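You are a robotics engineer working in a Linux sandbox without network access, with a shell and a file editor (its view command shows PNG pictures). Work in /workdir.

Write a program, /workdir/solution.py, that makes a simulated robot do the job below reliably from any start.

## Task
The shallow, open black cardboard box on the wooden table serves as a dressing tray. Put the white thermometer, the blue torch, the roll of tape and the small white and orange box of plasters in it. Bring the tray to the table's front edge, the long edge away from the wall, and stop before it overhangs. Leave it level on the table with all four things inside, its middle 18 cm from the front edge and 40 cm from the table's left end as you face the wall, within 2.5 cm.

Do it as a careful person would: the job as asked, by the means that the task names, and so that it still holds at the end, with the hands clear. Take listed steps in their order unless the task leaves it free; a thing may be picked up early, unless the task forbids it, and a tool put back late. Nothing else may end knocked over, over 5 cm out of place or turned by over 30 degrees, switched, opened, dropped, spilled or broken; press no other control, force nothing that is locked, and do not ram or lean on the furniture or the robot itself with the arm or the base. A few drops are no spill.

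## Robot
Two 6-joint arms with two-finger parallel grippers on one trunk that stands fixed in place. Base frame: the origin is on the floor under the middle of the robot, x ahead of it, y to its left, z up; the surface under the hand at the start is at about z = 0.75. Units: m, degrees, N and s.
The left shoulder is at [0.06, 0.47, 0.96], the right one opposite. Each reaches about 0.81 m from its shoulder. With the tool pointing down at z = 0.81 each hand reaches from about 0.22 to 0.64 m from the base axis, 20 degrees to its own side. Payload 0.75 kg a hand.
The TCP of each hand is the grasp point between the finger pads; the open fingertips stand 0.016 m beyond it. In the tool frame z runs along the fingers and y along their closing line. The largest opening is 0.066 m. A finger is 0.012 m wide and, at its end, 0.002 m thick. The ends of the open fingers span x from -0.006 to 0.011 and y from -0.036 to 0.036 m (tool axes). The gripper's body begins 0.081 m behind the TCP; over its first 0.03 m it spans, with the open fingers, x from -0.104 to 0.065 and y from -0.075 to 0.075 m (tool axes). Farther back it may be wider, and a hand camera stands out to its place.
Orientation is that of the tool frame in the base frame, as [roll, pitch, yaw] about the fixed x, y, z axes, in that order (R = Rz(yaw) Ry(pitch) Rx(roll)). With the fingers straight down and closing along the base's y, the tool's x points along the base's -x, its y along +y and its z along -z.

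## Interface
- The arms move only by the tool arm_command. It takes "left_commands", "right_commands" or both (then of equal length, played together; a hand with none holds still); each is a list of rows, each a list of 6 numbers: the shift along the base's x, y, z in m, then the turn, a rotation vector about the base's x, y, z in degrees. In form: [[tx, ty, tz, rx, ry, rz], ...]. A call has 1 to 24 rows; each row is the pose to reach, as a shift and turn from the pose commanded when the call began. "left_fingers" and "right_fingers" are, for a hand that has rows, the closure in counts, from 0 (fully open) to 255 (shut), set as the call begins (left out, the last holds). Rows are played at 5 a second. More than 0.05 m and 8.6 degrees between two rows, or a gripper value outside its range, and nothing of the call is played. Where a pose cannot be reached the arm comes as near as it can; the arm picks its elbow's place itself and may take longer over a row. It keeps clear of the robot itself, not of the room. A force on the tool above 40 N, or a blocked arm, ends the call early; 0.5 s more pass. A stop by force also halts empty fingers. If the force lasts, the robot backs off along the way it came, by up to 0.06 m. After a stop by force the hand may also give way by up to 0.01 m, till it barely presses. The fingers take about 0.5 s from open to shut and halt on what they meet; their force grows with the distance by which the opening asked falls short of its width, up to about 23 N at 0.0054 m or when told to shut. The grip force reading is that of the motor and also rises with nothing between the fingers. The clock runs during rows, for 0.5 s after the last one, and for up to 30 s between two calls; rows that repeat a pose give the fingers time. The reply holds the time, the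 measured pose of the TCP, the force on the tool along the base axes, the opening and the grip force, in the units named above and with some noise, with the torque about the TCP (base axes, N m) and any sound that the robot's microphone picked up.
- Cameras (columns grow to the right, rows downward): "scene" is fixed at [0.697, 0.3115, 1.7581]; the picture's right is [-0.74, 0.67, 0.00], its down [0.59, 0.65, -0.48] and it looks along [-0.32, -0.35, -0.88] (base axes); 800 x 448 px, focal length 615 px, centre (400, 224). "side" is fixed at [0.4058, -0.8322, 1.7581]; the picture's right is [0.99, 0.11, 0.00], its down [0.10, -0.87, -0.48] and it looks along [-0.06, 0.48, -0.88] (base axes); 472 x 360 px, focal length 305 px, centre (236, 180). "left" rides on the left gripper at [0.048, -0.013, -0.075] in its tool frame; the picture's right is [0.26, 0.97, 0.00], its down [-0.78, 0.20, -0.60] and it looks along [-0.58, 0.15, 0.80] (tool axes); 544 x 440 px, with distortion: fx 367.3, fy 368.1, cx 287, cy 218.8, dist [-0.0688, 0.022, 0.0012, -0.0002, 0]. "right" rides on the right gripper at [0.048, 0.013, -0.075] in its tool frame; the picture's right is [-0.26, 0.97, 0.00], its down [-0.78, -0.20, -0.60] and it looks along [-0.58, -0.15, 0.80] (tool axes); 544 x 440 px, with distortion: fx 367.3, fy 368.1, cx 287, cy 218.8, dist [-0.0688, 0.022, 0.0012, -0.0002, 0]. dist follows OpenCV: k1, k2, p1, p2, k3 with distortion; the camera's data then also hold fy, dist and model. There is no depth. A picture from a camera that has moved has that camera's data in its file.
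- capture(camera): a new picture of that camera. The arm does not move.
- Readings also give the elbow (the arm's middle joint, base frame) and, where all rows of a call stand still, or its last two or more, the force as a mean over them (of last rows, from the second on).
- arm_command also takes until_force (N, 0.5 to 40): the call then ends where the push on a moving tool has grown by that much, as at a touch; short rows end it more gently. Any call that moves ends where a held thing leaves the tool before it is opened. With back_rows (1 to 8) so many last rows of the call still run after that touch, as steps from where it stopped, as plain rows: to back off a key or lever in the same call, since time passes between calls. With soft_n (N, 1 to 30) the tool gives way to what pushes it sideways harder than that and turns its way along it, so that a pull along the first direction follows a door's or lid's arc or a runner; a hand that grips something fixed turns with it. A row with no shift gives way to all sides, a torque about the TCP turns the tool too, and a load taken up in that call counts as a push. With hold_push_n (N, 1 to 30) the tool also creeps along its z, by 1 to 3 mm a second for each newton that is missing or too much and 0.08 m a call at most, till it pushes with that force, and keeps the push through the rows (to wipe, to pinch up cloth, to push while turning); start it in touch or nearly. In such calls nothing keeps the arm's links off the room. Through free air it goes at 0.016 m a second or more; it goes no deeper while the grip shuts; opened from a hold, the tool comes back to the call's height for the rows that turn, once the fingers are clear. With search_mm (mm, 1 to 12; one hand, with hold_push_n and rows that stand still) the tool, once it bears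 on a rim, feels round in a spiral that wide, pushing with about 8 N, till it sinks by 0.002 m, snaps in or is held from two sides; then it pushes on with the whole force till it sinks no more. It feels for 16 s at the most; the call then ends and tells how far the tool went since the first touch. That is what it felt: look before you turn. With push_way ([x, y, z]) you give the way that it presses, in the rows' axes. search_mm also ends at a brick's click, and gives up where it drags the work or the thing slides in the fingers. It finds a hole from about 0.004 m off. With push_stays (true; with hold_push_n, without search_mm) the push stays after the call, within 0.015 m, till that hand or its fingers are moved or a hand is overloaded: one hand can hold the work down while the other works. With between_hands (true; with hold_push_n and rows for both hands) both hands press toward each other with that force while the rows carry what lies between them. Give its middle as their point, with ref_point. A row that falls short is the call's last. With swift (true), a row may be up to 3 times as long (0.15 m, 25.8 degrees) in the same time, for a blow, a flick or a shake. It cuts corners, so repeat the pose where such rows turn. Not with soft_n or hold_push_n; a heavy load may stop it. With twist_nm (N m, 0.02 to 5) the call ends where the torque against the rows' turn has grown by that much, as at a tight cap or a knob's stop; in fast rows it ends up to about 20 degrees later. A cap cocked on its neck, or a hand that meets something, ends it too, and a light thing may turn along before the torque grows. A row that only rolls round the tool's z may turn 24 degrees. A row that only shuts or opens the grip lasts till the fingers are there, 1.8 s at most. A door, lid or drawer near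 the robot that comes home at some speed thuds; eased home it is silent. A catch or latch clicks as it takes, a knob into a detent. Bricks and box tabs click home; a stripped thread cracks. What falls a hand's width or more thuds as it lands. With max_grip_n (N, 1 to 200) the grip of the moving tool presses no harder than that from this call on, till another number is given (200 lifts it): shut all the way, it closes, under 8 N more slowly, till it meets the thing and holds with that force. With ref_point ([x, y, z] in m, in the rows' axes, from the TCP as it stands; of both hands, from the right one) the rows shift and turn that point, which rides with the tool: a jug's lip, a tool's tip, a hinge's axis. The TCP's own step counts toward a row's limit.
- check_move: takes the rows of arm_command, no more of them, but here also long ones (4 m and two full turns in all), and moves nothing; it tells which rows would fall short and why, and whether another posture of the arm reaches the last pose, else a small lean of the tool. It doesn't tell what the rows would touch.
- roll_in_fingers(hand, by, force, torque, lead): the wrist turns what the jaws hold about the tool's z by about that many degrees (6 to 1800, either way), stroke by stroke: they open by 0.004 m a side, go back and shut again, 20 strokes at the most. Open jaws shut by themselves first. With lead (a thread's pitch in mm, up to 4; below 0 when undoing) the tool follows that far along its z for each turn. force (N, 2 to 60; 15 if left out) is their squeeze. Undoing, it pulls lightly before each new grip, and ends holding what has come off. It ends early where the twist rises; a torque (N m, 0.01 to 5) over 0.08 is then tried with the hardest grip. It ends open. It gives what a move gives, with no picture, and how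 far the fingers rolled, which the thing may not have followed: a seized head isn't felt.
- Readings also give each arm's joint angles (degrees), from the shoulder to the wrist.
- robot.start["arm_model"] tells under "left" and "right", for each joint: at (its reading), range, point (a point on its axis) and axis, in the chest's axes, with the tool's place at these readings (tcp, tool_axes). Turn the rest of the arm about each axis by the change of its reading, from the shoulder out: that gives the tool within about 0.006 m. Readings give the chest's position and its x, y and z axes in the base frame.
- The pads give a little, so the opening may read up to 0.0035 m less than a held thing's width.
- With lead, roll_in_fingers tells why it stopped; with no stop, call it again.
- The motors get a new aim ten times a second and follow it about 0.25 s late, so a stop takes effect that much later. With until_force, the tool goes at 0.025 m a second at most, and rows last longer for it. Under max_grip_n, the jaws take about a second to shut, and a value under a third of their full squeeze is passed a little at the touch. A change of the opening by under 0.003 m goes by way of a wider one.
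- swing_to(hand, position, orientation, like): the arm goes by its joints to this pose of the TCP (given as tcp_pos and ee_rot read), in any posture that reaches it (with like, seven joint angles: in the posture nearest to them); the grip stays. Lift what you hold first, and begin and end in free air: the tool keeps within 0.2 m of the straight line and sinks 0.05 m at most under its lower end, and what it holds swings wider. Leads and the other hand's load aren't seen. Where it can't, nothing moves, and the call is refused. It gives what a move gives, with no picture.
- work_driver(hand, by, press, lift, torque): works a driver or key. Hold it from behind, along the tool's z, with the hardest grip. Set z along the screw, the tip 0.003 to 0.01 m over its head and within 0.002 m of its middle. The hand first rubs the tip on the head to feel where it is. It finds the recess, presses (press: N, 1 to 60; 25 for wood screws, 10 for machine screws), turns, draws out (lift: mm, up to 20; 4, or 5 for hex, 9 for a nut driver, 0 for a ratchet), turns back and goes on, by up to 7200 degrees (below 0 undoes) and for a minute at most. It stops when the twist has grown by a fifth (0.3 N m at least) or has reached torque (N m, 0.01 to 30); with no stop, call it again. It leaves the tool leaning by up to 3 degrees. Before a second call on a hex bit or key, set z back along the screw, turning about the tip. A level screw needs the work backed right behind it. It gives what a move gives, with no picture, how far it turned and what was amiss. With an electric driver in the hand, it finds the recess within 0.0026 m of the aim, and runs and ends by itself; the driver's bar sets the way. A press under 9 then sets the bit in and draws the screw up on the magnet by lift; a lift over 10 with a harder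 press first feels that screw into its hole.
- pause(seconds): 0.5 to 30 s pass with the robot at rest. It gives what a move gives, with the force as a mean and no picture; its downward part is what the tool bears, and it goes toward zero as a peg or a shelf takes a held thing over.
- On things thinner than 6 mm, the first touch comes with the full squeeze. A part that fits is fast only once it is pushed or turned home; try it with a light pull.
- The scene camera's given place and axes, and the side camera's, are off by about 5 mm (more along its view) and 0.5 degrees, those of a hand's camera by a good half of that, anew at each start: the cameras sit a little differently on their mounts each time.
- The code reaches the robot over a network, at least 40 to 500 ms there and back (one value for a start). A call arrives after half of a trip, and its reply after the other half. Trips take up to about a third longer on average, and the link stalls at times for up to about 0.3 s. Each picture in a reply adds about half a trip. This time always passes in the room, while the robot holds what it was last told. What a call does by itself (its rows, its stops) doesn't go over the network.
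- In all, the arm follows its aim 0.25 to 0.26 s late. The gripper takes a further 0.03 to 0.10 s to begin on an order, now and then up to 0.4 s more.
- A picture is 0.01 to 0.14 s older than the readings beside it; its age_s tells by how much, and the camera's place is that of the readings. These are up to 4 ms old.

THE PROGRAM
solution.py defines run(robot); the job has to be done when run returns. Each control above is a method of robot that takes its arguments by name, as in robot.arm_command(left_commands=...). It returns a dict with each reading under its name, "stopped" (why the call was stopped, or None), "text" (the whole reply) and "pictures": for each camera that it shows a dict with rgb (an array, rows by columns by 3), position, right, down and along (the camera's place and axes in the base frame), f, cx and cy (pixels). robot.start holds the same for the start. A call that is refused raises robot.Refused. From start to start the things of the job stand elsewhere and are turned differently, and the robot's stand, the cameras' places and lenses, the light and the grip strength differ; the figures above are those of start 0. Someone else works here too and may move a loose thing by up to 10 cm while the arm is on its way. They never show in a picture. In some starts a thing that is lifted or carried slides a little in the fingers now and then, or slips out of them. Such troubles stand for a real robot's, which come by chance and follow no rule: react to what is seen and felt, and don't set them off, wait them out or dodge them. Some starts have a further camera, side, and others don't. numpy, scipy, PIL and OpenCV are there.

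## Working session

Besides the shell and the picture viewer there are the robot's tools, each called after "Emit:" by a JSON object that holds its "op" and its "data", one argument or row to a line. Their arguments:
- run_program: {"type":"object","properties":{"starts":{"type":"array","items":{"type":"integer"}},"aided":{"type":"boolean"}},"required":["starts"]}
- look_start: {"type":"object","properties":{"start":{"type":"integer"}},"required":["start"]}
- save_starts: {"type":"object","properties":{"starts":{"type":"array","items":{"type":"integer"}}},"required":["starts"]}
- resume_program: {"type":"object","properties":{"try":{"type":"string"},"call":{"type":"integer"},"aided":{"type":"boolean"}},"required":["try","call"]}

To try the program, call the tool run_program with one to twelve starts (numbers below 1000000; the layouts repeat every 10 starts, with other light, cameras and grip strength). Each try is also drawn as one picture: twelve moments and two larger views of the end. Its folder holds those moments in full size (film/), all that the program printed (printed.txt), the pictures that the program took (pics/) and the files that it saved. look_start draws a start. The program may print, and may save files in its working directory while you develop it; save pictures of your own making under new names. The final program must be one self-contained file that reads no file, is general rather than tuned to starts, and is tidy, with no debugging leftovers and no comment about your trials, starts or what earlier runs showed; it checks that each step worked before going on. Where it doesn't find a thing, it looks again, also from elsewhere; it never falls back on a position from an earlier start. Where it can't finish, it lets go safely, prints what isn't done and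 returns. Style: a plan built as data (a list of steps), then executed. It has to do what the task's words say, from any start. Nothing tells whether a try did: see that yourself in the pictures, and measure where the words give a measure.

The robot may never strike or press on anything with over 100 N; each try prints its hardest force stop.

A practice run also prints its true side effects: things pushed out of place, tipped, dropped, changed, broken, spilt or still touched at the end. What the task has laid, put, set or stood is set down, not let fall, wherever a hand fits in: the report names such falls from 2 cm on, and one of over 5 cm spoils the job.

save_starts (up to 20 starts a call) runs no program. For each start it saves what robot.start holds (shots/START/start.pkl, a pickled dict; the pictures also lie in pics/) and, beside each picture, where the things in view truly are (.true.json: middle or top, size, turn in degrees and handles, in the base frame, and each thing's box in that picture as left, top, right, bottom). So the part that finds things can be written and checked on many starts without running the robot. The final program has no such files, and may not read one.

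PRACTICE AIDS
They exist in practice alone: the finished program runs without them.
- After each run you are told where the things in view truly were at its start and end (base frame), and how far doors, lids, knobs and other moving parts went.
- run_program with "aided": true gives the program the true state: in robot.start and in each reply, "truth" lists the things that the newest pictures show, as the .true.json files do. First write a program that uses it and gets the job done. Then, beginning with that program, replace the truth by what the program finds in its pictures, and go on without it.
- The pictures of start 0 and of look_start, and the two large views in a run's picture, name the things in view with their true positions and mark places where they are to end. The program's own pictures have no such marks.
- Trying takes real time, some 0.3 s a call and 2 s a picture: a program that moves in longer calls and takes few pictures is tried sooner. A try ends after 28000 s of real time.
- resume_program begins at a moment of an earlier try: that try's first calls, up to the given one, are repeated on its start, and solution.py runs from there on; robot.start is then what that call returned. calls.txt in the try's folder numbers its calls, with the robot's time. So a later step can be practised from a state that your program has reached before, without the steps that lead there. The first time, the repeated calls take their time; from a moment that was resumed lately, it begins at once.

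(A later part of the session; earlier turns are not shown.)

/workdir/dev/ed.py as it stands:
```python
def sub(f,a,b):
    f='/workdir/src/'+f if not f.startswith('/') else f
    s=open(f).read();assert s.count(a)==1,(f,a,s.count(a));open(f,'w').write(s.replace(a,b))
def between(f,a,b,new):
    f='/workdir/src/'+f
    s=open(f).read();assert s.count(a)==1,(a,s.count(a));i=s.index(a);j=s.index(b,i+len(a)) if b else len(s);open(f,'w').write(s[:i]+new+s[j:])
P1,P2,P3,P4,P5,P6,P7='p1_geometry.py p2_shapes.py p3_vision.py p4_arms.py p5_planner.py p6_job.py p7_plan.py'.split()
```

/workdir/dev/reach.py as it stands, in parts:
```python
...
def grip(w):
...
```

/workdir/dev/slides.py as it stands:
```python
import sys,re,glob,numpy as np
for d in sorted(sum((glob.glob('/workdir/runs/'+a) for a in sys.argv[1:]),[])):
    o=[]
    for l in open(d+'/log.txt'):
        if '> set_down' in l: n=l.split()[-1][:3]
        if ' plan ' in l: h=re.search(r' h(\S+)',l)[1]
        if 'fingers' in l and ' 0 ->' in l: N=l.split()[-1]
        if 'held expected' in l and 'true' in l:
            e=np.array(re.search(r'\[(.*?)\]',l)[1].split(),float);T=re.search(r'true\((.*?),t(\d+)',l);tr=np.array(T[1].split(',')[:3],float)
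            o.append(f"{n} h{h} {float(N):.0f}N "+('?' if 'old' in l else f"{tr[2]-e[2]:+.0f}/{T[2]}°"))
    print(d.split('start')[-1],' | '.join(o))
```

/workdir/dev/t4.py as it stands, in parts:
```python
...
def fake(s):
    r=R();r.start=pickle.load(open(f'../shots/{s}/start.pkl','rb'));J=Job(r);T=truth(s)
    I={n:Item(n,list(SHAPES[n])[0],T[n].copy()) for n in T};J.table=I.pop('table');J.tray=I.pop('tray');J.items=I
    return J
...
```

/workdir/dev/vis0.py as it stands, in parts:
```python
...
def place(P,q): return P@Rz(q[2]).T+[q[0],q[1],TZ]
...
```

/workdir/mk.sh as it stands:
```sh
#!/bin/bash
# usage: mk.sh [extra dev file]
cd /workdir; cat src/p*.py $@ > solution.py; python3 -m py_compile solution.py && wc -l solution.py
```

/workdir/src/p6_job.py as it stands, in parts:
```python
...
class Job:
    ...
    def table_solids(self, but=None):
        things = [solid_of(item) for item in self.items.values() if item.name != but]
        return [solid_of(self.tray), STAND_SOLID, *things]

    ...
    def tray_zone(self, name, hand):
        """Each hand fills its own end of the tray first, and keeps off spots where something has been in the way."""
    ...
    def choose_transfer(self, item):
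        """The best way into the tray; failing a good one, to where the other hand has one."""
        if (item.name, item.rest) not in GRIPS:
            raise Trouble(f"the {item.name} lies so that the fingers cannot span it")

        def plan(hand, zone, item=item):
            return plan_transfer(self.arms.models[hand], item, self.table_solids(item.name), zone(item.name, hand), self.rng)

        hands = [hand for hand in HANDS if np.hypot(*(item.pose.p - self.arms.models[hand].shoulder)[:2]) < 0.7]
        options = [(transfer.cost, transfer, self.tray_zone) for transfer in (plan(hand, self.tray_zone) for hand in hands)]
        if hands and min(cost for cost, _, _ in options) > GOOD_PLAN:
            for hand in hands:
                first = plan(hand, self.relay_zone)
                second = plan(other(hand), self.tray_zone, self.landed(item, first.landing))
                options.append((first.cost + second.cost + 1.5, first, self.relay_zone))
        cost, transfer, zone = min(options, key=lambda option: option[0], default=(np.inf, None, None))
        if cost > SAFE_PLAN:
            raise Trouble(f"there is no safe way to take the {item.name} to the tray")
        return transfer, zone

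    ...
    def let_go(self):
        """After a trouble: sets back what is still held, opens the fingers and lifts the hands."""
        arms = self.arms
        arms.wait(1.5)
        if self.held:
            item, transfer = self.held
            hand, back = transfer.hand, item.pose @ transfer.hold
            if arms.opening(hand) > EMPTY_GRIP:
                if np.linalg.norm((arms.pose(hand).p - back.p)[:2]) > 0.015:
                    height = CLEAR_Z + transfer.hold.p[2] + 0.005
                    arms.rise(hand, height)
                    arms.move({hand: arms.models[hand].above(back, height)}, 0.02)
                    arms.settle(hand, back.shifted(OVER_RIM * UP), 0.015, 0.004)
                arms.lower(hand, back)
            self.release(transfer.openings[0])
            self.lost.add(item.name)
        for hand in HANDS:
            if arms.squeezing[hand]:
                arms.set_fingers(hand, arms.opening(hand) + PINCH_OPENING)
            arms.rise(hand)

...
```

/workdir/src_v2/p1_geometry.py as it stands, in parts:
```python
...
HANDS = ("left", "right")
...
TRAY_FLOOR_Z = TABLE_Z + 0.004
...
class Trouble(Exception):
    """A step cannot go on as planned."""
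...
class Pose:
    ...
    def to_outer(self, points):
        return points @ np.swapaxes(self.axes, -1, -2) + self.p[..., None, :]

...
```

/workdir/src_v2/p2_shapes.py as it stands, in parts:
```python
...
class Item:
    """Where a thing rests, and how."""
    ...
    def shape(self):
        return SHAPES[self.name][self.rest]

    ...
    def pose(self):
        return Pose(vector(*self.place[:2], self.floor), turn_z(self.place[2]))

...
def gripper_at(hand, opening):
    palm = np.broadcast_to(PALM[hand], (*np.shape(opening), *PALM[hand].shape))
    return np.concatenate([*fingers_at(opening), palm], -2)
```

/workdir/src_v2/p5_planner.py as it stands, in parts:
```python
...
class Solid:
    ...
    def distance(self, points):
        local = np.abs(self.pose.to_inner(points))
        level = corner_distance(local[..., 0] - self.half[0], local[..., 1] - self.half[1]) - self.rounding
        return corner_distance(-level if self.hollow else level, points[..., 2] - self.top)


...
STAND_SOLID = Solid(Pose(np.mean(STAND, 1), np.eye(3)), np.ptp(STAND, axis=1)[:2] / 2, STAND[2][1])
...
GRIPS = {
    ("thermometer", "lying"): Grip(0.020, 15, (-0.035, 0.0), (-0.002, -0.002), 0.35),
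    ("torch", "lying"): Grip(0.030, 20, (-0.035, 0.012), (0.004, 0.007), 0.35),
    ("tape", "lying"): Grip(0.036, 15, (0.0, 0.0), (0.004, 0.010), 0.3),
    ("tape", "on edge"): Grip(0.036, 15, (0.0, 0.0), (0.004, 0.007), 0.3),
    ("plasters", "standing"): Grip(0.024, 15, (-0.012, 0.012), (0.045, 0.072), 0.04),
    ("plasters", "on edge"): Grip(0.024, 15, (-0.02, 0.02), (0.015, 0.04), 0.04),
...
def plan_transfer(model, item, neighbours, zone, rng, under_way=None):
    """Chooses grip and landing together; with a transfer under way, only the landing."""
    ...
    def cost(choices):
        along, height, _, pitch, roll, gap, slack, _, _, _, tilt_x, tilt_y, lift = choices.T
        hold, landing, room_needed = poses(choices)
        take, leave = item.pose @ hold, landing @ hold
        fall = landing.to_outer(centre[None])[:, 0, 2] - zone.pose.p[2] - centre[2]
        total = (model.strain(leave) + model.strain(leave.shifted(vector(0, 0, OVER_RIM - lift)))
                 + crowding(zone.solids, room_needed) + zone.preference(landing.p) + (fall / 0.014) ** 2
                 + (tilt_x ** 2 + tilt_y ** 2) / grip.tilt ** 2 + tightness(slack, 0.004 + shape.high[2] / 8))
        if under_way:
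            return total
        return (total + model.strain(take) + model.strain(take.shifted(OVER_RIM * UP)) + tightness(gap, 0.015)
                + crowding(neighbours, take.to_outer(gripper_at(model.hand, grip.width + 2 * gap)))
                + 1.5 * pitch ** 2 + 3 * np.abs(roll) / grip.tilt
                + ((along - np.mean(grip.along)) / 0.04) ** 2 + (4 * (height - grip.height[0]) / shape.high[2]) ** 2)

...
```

Emit:
{"op": "run_program", "data": {
  "starts": [109,105,107],
  "aided": true
}}

```text
start 109: the program ran to its end; ended at 382 s after 259 calls; force stops 0; side effects: none; picture: runs/015_start109/film.png
truly, at the start (base frame, m): digital thermometer middle [0.227, -0.346, 0.755], turned -114.0 degrees; shoe box top [0.501, -0.013, 0.754], turned -90.0 degrees; pocket torch middle [0.3, 0.24, 0.767], turned 38.0 degrees; plaster tape roll middle [0.43, -0.351, 0.762], turned -177.0 degrees; box of fabric plasters middle [0.211, -0.023, 0.802], turned 88.0 degrees; black shoe box middle [0.501, -0.013, 0.792], turned -90.0 degrees; table front strip top [0.322, -0.3, 0.75], turned -90.0 degrees; torch switch middle [0.302, 0.242, 0.784], slid to 0.0 (shut 0.0, open 0.008); long wrapped bandage middle [0.516, -0.316, 0.762]; long gauze roll middle [0.668, 0.04, 0.763]
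truly, at the end (base frame, m): digital thermometer middle [0.363, -0.128, 0.759], turned 87.0 degrees; shoe box top [0.373, -0.098, 0.754], turned -90.0 degrees; pocket torch middle [0.379, -0.036, 0.771], turned 136.0 degrees; plaster tape roll middle [0.409, -0.138, 0.766], turned -144.0 degrees; box of fabric plasters middle [0.34, -0.077, 0.806], turned 82.0 degrees; black shoe box middle [0.373, -0.098, 0.792], turned -90.0 degrees; table front strip top [0.322, -0.3, 0.75], turned -90.0 degrees; thermometer button middle [0.36, -0.181, 0.766], slid to -0.0 (shut 0.0, open 0.001); long wrapped bandage middle [0.516, -0.316, 0.762]
truly, parts that move: torch switch slides from 0 (shut) to 8 (open) mm: 0 at the start, 0 to 0 on the way, 0 at the end; red latch turns from 0 (shut) to 70 (open) degrees: 0 at the start, 0 to 0 on the way, 0 at the end; thermometer button slides from 0 (shut) to 1 (open) mm: -0 at the start, -0 to -0 on the way, -0 at the end; clear case lid turns from 0 (shut) to 95 (open) degrees: -0 at the start, -0 to -0 on the way, -0 at the end; first-aid box lid turns from 0 (shut) to 90 (open) degrees: -0 at the start, -0 to -0 on the way, -0 at the end; red carry handle turns from 0 (shut) to 90 (open) degrees: -0 at the start, -0 to -0 on the way, -0 at the end
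Done: all four things are in the tray, and the tray is at its place.

start 105: the program ran to its end; ended at 399 s after 308 calls; force stops 0; side effects: none; picture: runs/015_start105/film.png
truly, at the start (base frame, m): digital thermometer middle [0.279, -0.281, 0.755], turned 131.0 degrees; shoe box top [0.489, 0.065, 0.754], turned -90.0 degrees; pocket torch middle [0.32, 0.071, 0.767], turned 17.0 degrees; plaster tape roll middle [0.388, -0.193, 0.762], turned 130.0 degrees; box of fabric plasters middle [0.406, -0.116, 0.802], turned -94.0 degrees; black shoe box middle [0.489, 0.065, 0.792], turned -90.0 degrees; table front strip top [0.322, -0.25, 0.75], turned -90.0 degrees; torch switch middle [0.322, 0.071, 0.784], slid to 0.0 (shut 0.0, open 0.008); thermometer button middle [0.315, -0.321, 0.762], slid to -0.0 (shut 0.0, open 0.001); long wrapped bandage middle [0.516, -0.266, 0.762]; red latch middle [0.71, -0.113, 0.848], turned to 0.0 degrees (shut 0.0, open 70.0); torn foil wrapper middle [0.612, -0.319, 0.753]; long gauze roll middle [0.668, 0.09, 0.763]; paper scrap middle [0.578, -0.383, 0.754]; torn paper sleeve middle [0.641, -0.286, 0.754]
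truly, at the end (base frame, m): digital thermometer middle [0.368, -0.094, 0.759], turned 87.0 degrees; shoe box top [0.372, -0.046, 0.754], turned -90.0 degrees; pocket torch middle [0.377, 0.006, 0.771], turned 134.0 degrees; plaster tape roll middle [0.339, -0.059, 0.766], turned 38.0 degrees; box of fabric plasters middle [0.406, -0.117, 0.806], turned -112.0 degrees; black shoe box middle [0.372, -0.046, 0.792], turned -90.0 degrees; table front strip top [0.322, -0.25, 0.75], turned -90.0 degrees; long wrapped bandage middle [0.516, -0.266, 0.762]; torch switch middle [0.375, 0.008, 0.788], slid to -0.0 (shut 0.0, open 0.008)
truly, parts that move: torch switch slides from 0 (shut) to 8 (open) mm: 0 at the start, 0 to 0 on the way, -0 at the end; thermometer button slides from 0 (shut) to 1 (open) mm: -0 at the start, -0 to -0 on the way, -0 at the end; red latch turns from 0 (shut) to 70 (open) degrees: 0 at the start, 0 to 0 on the way, 0 at the end; clear case lid turns from 0 (shut) to 95 (open) degrees: -0 at the start, -0 to -0 on the way, -0 at the end; first-aid box lid turns from 0 (shut) to 90 (open) degrees: -0 at the start, -0 to -0 on the way, -0 at the end; red carry handle turns from 0 (shut) to 90 (open) degrees: -0 at the start, -0 to -0 on the way, -0 at the end
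Done: all four things are in the tray, and the tray is at its place.

start 107: the program ran to its end; ended at 519 s after 358 calls; force stops 0; side effects: none; picture: runs/015_start107/film.png
truly, at the start (base frame, m): digital thermometer middle [0.345, -0.143, 0.755], turned 177.0 degrees; shoe box top [0.516, 0.09, 0.754], turned -90.0 degrees; pocket torch middle [0.296, 0.142, 0.767], turned -17.0 degrees; plaster tape roll middle [0.442, -0.259, 0.762], turned 144.0 degrees; box of fabric plasters middle [0.313, 0.026, 0.802], turned 34.0 degrees; black shoe box middle [0.516, 0.09, 0.792], turned -90.0 degrees; table front strip top [0.322, -0.25, 0.75], turned -90.0 degrees; thermometer button middle [0.398, -0.146, 0.762], slid to -0.0 (shut 0.0, open 0.001); torch switch middle [0.298, 0.142, 0.784], slid to 0.0 (shut 0.0, open 0.008); long wrapped bandage middle [0.516, -0.266, 0.762]; red latch middle [0.71, -0.113, 0.848], turned to 0.0 degrees (shut 0.0, open 70.0); torn foil wrapper middle [0.612, -0.319, 0.753]; torn paper sleeve middle [0.641, -0.286, 0.754]
truly, at the end (base frame, m): digital thermometer middle [0.372, 0.002, 0.759], turned -90.0 degrees; shoe box top [0.372, -0.045, 0.754], turned -90.0 degrees; pocket torch middle [0.376, -0.097, 0.771], turned -179.0 degrees; plaster tape roll middle [0.415, 0.013, 0.766], turned -173.0 degrees; box of fabric plasters middle [0.341, 0.037, 0.806], turned -90.0 degrees; black shoe box middle [0.372, -0.045, 0.792], turned -90.0 degrees; table front strip top [0.322, -0.25, 0.75], turned -90.0 degrees; torch switch middle [0.373, -0.096, 0.788], slid to 0.0 (shut 0.0, open 0.008); long wrapped bandage middle [0.516, -0.266, 0.762]
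truly, parts that move: thermometer button slides from 0 (shut) to 1 (open) mm: -0 at the start, -0 to -0 on the way, -0 at the end; torch switch slides from 0 (shut) to 8 (open) mm: 0 at the start, 0 to 0 on the way, 0 at the end; red latch turns from 0 (shut) to 70 (open) degrees: 0 at the start, 0 to 0 on the way, 0 at the end; clear case lid turns from 0 (shut) to 95 (open) degrees: -0 at the start, -0 to -0 on the way, -0 at the end; first-aid box lid turns from 0 (shut) to 90 (open) degrees: -0 at the start, -0 to -0 on the way, -0 at the end; red carry handle turns from 0 (shut) to 90 (open) degrees: -0 at the start, -0 to -0 on the way, -0 at the end
Done: all four things are in the tray, and the tray is at its place.
```

```bash
cd /workdir; python3 dev/summ.py '015_*'; grep -v ' mv ' runs/015_start109/log.txt | grep -i -E 'plast' | cut -c1-170; ls runs/014_start109/pics | head -100 | tr '\n' ' '; cat runs/014_start109/printed.txt | head -3
```

```text
start105 theR2.4 torL0.4 tapRr0.0 tapL2.0 plaR1.9 miss160 miss3
start107 theRr0.7 theL1.5 torL2.8 tapRr1.2 tapL0.7 plaL1.3 miss197 miss4
start109 theR1.7 <take:therm left 7.0> torL1.7 tapR1.1 plaL8.5 miss149 miss2
  24.0 #20      search 10 plast/stan(206,-27,86) 0.70
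 230.5 #158    plan left tray_zone c8.5 al12 h70 pit31/-0 gap5/9 plast/stan*(462,2,82) tilt0 lift4
 230.5 #158 > aim plasters
 244.0 #163    rec16 [28] plast/stan(206,-26,87) -> plast/stan(209,-27,88) 0.64 true(211,-23,802,88,t0)
 251.1 #168    rec17 [30] plast/stan(209,-27,88) -> plast/stan(210,-30,88) 0.43 true(211,-23,802,88,t0)
 251.1 #168 > take plasters
 267.6 #179 > set_down plasters
 294.3 #200 > check_landing plasters left
 299.7 #205    rec19 [32, 33] plast/stan*(462,2,82) -> plast/stan*(462,4,83) 0.68 true(464,5,806,82,t0)
 380.9 #259    rec27 [43, 44] plast/stan*(333,-81,83) -> plast/stan*(338,-82,82) 0.82 true(340,-77,806,82,t0)
000_left.json 000_left.png 000_right.json 000_right.png 000_scene.json 000_scene.png 000_side.json 000_side.png 003_left.json 003_left.png 004_right.json 004_right.png 009_left.json 009_left.png 010_right.json 010_right.png 013_left.json 013_left.png 014_right.json 014_right.png 018_left.json 018_left.png 019_right.json 019_right.png 023_left.json 023_left.png 024_right.json 024_right.png 029_right.json 029_right.png 030_left.json 030_left.png 038_right.json 038_right.png 054_left.json 054_left.png 080_right.json 080_right.png 081_left.json 081_left.png 086_left.json 086_left.png 087_right.json 087_right.png 094_left.json 094_left.png 116_left.json 116_left.png 117_right.json 117_right.png 121_right.json 121_right.png 122_left.json 122_left.png 128_left.json 128_left.png 129_right.json 129_right.png 136_left.json 136_left.png 151_right.json 151_right.png 175_left.json 175_left.png 176_right.json 176_right.png 181_right.json 181_right.png 182_left.json 182_left.png 187_right.json 187_right.png 203_left.json 203_left.png 227_right.json 227_right.png 228_left.json 228_left.png 232_right.json 232_right.png 233_left.json 233_left.png put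 the torch in the tray: a move was stopped (stopped in row 8 (left hand): the held thing left the tool; the commanded pose is now the measured one)
put the plasters in the tray: there is no safe way to take the plasters to the tray
put the plasters in the tray: there is no safe way to take the plasters to the tray
```

```bash
cd /workdir; cat dev/rep.py; ls runs/014_start109/pics/*.json | tail -1 | xargs cat; awk '{printf "%s:%s:%s ", $1,$2,substr($4,1,3)}' runs/014_start109/calls.txt
```

```text
from t2 import *
class Rec:
    def __init__(s,d):
        s.d=glob.glob(f'/workdir/runs/{d}')[0];s.R=pickle.load(open(s.d+'/rec.pkl','rb'));s.c={}
    def view(s,i):
        if i not in s.c:
            v=s.R['views'][i];m=ArmModel(v['hand'],s.R['start'])
            m.offsets=v['offsets'] if v['offsets'].any() else [w['offsets'] for w in s.R['views'] if w['hand']==v['hand']][-1]
            s.c[i]=View(dict(v['pic'],rgb=cv2.imdecode(v['pic']['rgb'],1)),Pose(*v['reading']),m,fingers_at(v['opening']),v['wood'])
        return s.c[i]
    def rec(s,k):
        r=s.R['recs'][k];it=Item(*r['found']);return it,[s.view(i) for i in r['views']],(Item(*r['tray']) if it.in_tray else None),Item(*r['item'])
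if __name__=='__main__':
    ims=[]
    for a in sys.argv[1:]:
        if '_' in a: X=Rec(a);continue
        if a[0]=='v': v=X.view(int(a[1:]));ims+=[show(v,[]),classes(v)];continue
        it,V,tray,_=X.rec(int(a));print(a,why(it,V,tray))
        for v in V[-2:]: ims+=[show(v,[it]),classes(v)]
    sheet(ims,6 if len(ims)>8 else 4,.58 if len(ims)>8 else .8)
{"position": [0.3255, 0.3443, 1.1628], "right": [0.7631, 0.6455, -0.0315], "down": [0.4652, -0.5148, 0.7201], "along": [0.4486, -0.5642, -0.6932], "f": 367.3, "cx": 287.0, "cy": 218.8, "fy": 368.1, "dist": [-0.0688, 0.022, 0.0012, -0.0002, 0], "model": "radial", "age_s": 0.039}1:3.0:arm 2:4.5:pau 3:4.8:cap 4:5.2:cap 5:8.9:arm 6:10.4:pau 7:10.6:cap 8:10.9:cap 9:13.5:arm 10:15.0:pau 11:15.2:cap 12:15.5:cap 13:18.2:arm 14:19.7:pau 15:19.9:cap 16:20.2:cap 17:22.8:arm 18:24.3:pau 19:24.5:cap 20:24.9:cap 21:37.9:arm 22:41.1:arm 23:42.6:pau 24:42.8:cap 25:43.1:cap 26:45.7:arm 27:47.2:arm 28:49.5:arm 29:50.5:arm 30:52.0:pau 31:52.2:cap 32:53.5:arm 33:54.7:arm 34:55.6:arm 35:56.5:arm 36:57.5:arm 37:61.5:arm 38:64.0:arm 39:64.9:arm 40:69.6:arm 41:73.7:arm 42:75.2:pau 43:75.4:cap 44:76.9:arm 45:78.1:arm 46:79.2:arm 47:80.4:arm 48:81.5:arm 49:82.6:arm 50:83.8:arm 51:85.0:arm 52:86.1:arm 53:87.3:arm 54:88.2:arm 55:89.2:arm 56:90.1:arm 57:91.0:arm 58:92.4:arm 59:95.5:arm 60:96.8:arm 61:98.4:arm 62:102.2:arm 63:103.7:pau 64:103.9:cap 65:104.2:cap 66:108.7:arm 67:111.5:arm 68:113.0:pau 69:113.2:cap 70:113.5:cap 71:115.4:arm 72:116.9:arm 73:118.8:arm 74:119.8:arm 75:121.3:pau 76:121.5:cap 77:122.6:arm 78:123.7:arm 79:124.8:arm 80:125.9:arm 81:126.8:arm 82:127.9:arm 83:128.8:arm 84:129.8:arm 85:132.9:arm 86:135.2:arm 87:137.5:pau 88:139.2:arm 89:141.1:arm 90:142.2:arm 91:143.8:arm 92:147.8:arm 93:149.4:pau 94:149.6:cap 95:149.9:cap 96:151.8:arm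 97:155.4:arm 98:156.9:pau 99:157.1:cap 100:157.4:cap 101:163.0:arm 102:166.3:arm 103:167.9:pau 104:168.1:cap 105:168.4:cap 106:170.3:arm 107:171.7:arm 108:173.4:arm 109:174.4:arm 110:175.9:pau 111:176.1:cap 112:177.3:arm 113:178.5:arm 114:179.7:arm 115:180.8:arm 116:181.9:arm 117:182.8:arm 118:183.7:arm 119:184.6:arm 120:188.0:arm 121:190.7:arm 122:191.7:arm 123:195.0:arm 124:196.5:pau 125:196.8:cap 126:198.2:arm 127:199.4:arm 128:200.7:arm 129:201.9:arm 130:203.1:arm 131:204.2:arm 132:205.5:arm 133:206.6:arm 134:208.0:arm 135:208.9:arm 136:209.8:arm 137:210.8:arm 138:211.7:arm 139:212.6:arm 140:214.1:arm 141:217.5:arm 142:218.8:arm 143:220.1:arm 144:223.7:arm 145:225.2:pau 146:225.5:cap 147:225.8:cap 148:229.6:arm 149:232.2:arm 150:233.6:pau 151:233.9:cap 152:234.2:cap 153:235.8:arm 154:237.4:arm 155:239.5:arm 156:241.0:pau 157:241.2:cap 158:242.4:arm 159:243.5:arm 160:244.6:arm 161:245.7:arm 162:246.6:arm 163:247.5:arm 164:248.4:arm 165:253.0:arm 166:255.5:arm 167:256.6:arm 168:261.4:arm 169:264.0:arm 170:265.5:pau 171:265.7:cap 172:267.1:arm 173:268.1:arm 174:269.2:arm 175:270.3:arm 176:271.4:arm 177:272.7:arm 178:274.3:arm 179:275.4:arm 180:276.5:arm 181:277.6:arm 182:278.8:arm 183:279.7:arm 184:280.7:arm 185:281.9:arm 186:282.8:arm 187:284.3:arm 188:287.6:arm 189:289.1:arm 190:290.6:arm 191:292.3:arm 192:293.8:pau 193:294.0:cap 194:294.3:cap 195:305.4:arm 196:306.9:pau 197:307.1:cap 198:307.5:cap 199:316.4:pau 200:324.7:pau 201:333.8:pau 202:343.3:pau 203:352.1:pau 204:360.2:pau 
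```

```bash
cd /workdir/dev; cat > t6.py <<'E'
from t4 import *
for x in (.199,.203,.207,.211,.215,.25):
    J=fake(9);J.tray.place[:2]=.498,-.027
    J.items['thermometer']=Item('thermometer','lying',np.array([.497,-.051,1.4]),TRAY_FLOOR_Z)
    J.items['torch']=Item('torch','lying',np.array([.5,.038,0]),TRAY_FLOOR_Z)
    J.items['tape']=Item('tape','lying',np.array([.535,-.051,0]),TRAY_FLOOR_Z)
    it=J.items['plasters'];it.place[0]=x;it.place[2]=np.radians(86)
    o=[]
    for h in HANDS:
        t=plan_transfer(J.arms.models[h],it,J.table_solids('plasters'),J.tray_zone('plasters',h),J.rng)
        g=(it.pose@t.hold).to_outer(gripper_at(h,t.openings[0]))
        o.append('%s c%.1f h%.0f gap%.1f pit%.0f stand%.1f'%(h,t.cost,t.choice[1]*1e3,t.choice[5]*1e3,t.choice[3]*57,1e3*STAND_SOLID.distance(g).min()))
    print(x,*o)
E
python3 t6.py; python3 - <<'E'
from ed import *
sub(P5,"(0.045, 0.072), 0.04)","(0.045, 0.084), 0.04)")
sub(P5,"(4 * (height - grip.height[0]) / shape.high[2]) ** 2)","(4 * (height - grip.height[0]) / shape.high[2]) ** 4)")
E
echo after; python3 t6.py
```

```text
0.199 left c14.4 h72 gap5.4 pit13 stand-3.1 right c12.7 h72 gap5.0 pit6 stand-2.6
0.203 left c12.8 h72 gap8.5 pit7 stand-2.5 right c11.5 h72 gap7.7 pit1 stand-2.4
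0.207 left c7.7 h71 gap5.0 pit32 stand1.4 right c7.3 h72 gap5.0 pit-16 stand1.4
0.211 left c5.8 h72 gap7.4 pit28 stand3.1 right c5.0 h70 gap5.1 pit18 stand3.1
0.215 left c4.9 h72 gap9.6 pit-19 stand4.2 right c3.5 h72 gap6.8 pit17 stand5.1
0.25 left c2.5 h54 gap11.7 pit34 stand18.6 right c0.7 h54 gap14.4 pit20 stand14.6
after
0.199 left c10.4 h84 gap13.1 pit22 stand0.2 right c10.4 h84 gap14.9 pit15 stand0.1
0.203 left c8.4 h77 gap5.0 pit19 stand1.4 right c8.1 h76 gap5.0 pit-4 stand1.4
0.207 left c6.8 h79 gap6.5 pit-12 stand3.5 right c6.4 h78 gap6.8 pit9 stand2.9
0.211 left c5.7 h73 gap5.0 pit19 stand5.3 right c5.5 h70 gap5.0 pit19 stand3.2
0.215 left c4.5 h73 gap7.8 pit19 stand6.4 right c3.5 h72 gap6.5 pit16 stand5.6
0.25 left c2.2 h64 gap15.0 pit34 stand20.2 right c0.8 h61 gap12.9 pit15 stand19.7
```

```bash
cd /workdir/dev; python3 - <<'E'
from ed import *
sub(P6,'''        if (item.name, item.rest) not in GRIPS:
            raise Trouble(f"the {item.name} lies so that the fingers cannot span it")

        def plan''','''        def plan''')
sub(P6,'''        hands = [hand for hand in HANDS if np.hypot(*(item.pose.p - self.arms.models[hand].shoulder)[:2]) < 0.7]
''','''        hands = [hand for hand, model in self.arms.models.items()
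                 if (item.name, item.rest) in GRIPS and np.hypot(*(item.pose.p - model.shoulder)[:2]) < 0.7]
''')
sub(P6,'''            raise Trouble(f"there is no safe way to take the {item.name} to the tray")''','''            self.lost.add(item.name)
            raise Trouble(f"there is no safe way to take the {item.name} to the tray from where it is {item.rest}")''')
E
sed -i "s/if ' plan ' in l: h=/if ' plan ' in l and 'FAULT' not in l: h=/" slides.py; cd ..; python3 dev/slides.py '015_*'; ./mk.sh dev/dbg.py
```

```text
105 the h-2 16N -1/11° | tor h6 18N -2/3° | tap h4 16N -2/2° | tap h6 16N -1/8° | pla h66 14N -0/3°
107 the h-2 14N -3/8° | the h-2 14N -1/4° | tor h7 18N -2/11° | tap h4 14N +2/7° | tap h5 13N -1/4° | pla h65 14N -5/1°
109 the h-2 16N -0/5° | tor h6 20N -5/11° | tap h6 13N -4/7° | pla h70 15N +1/3°
1492 solution.py
```

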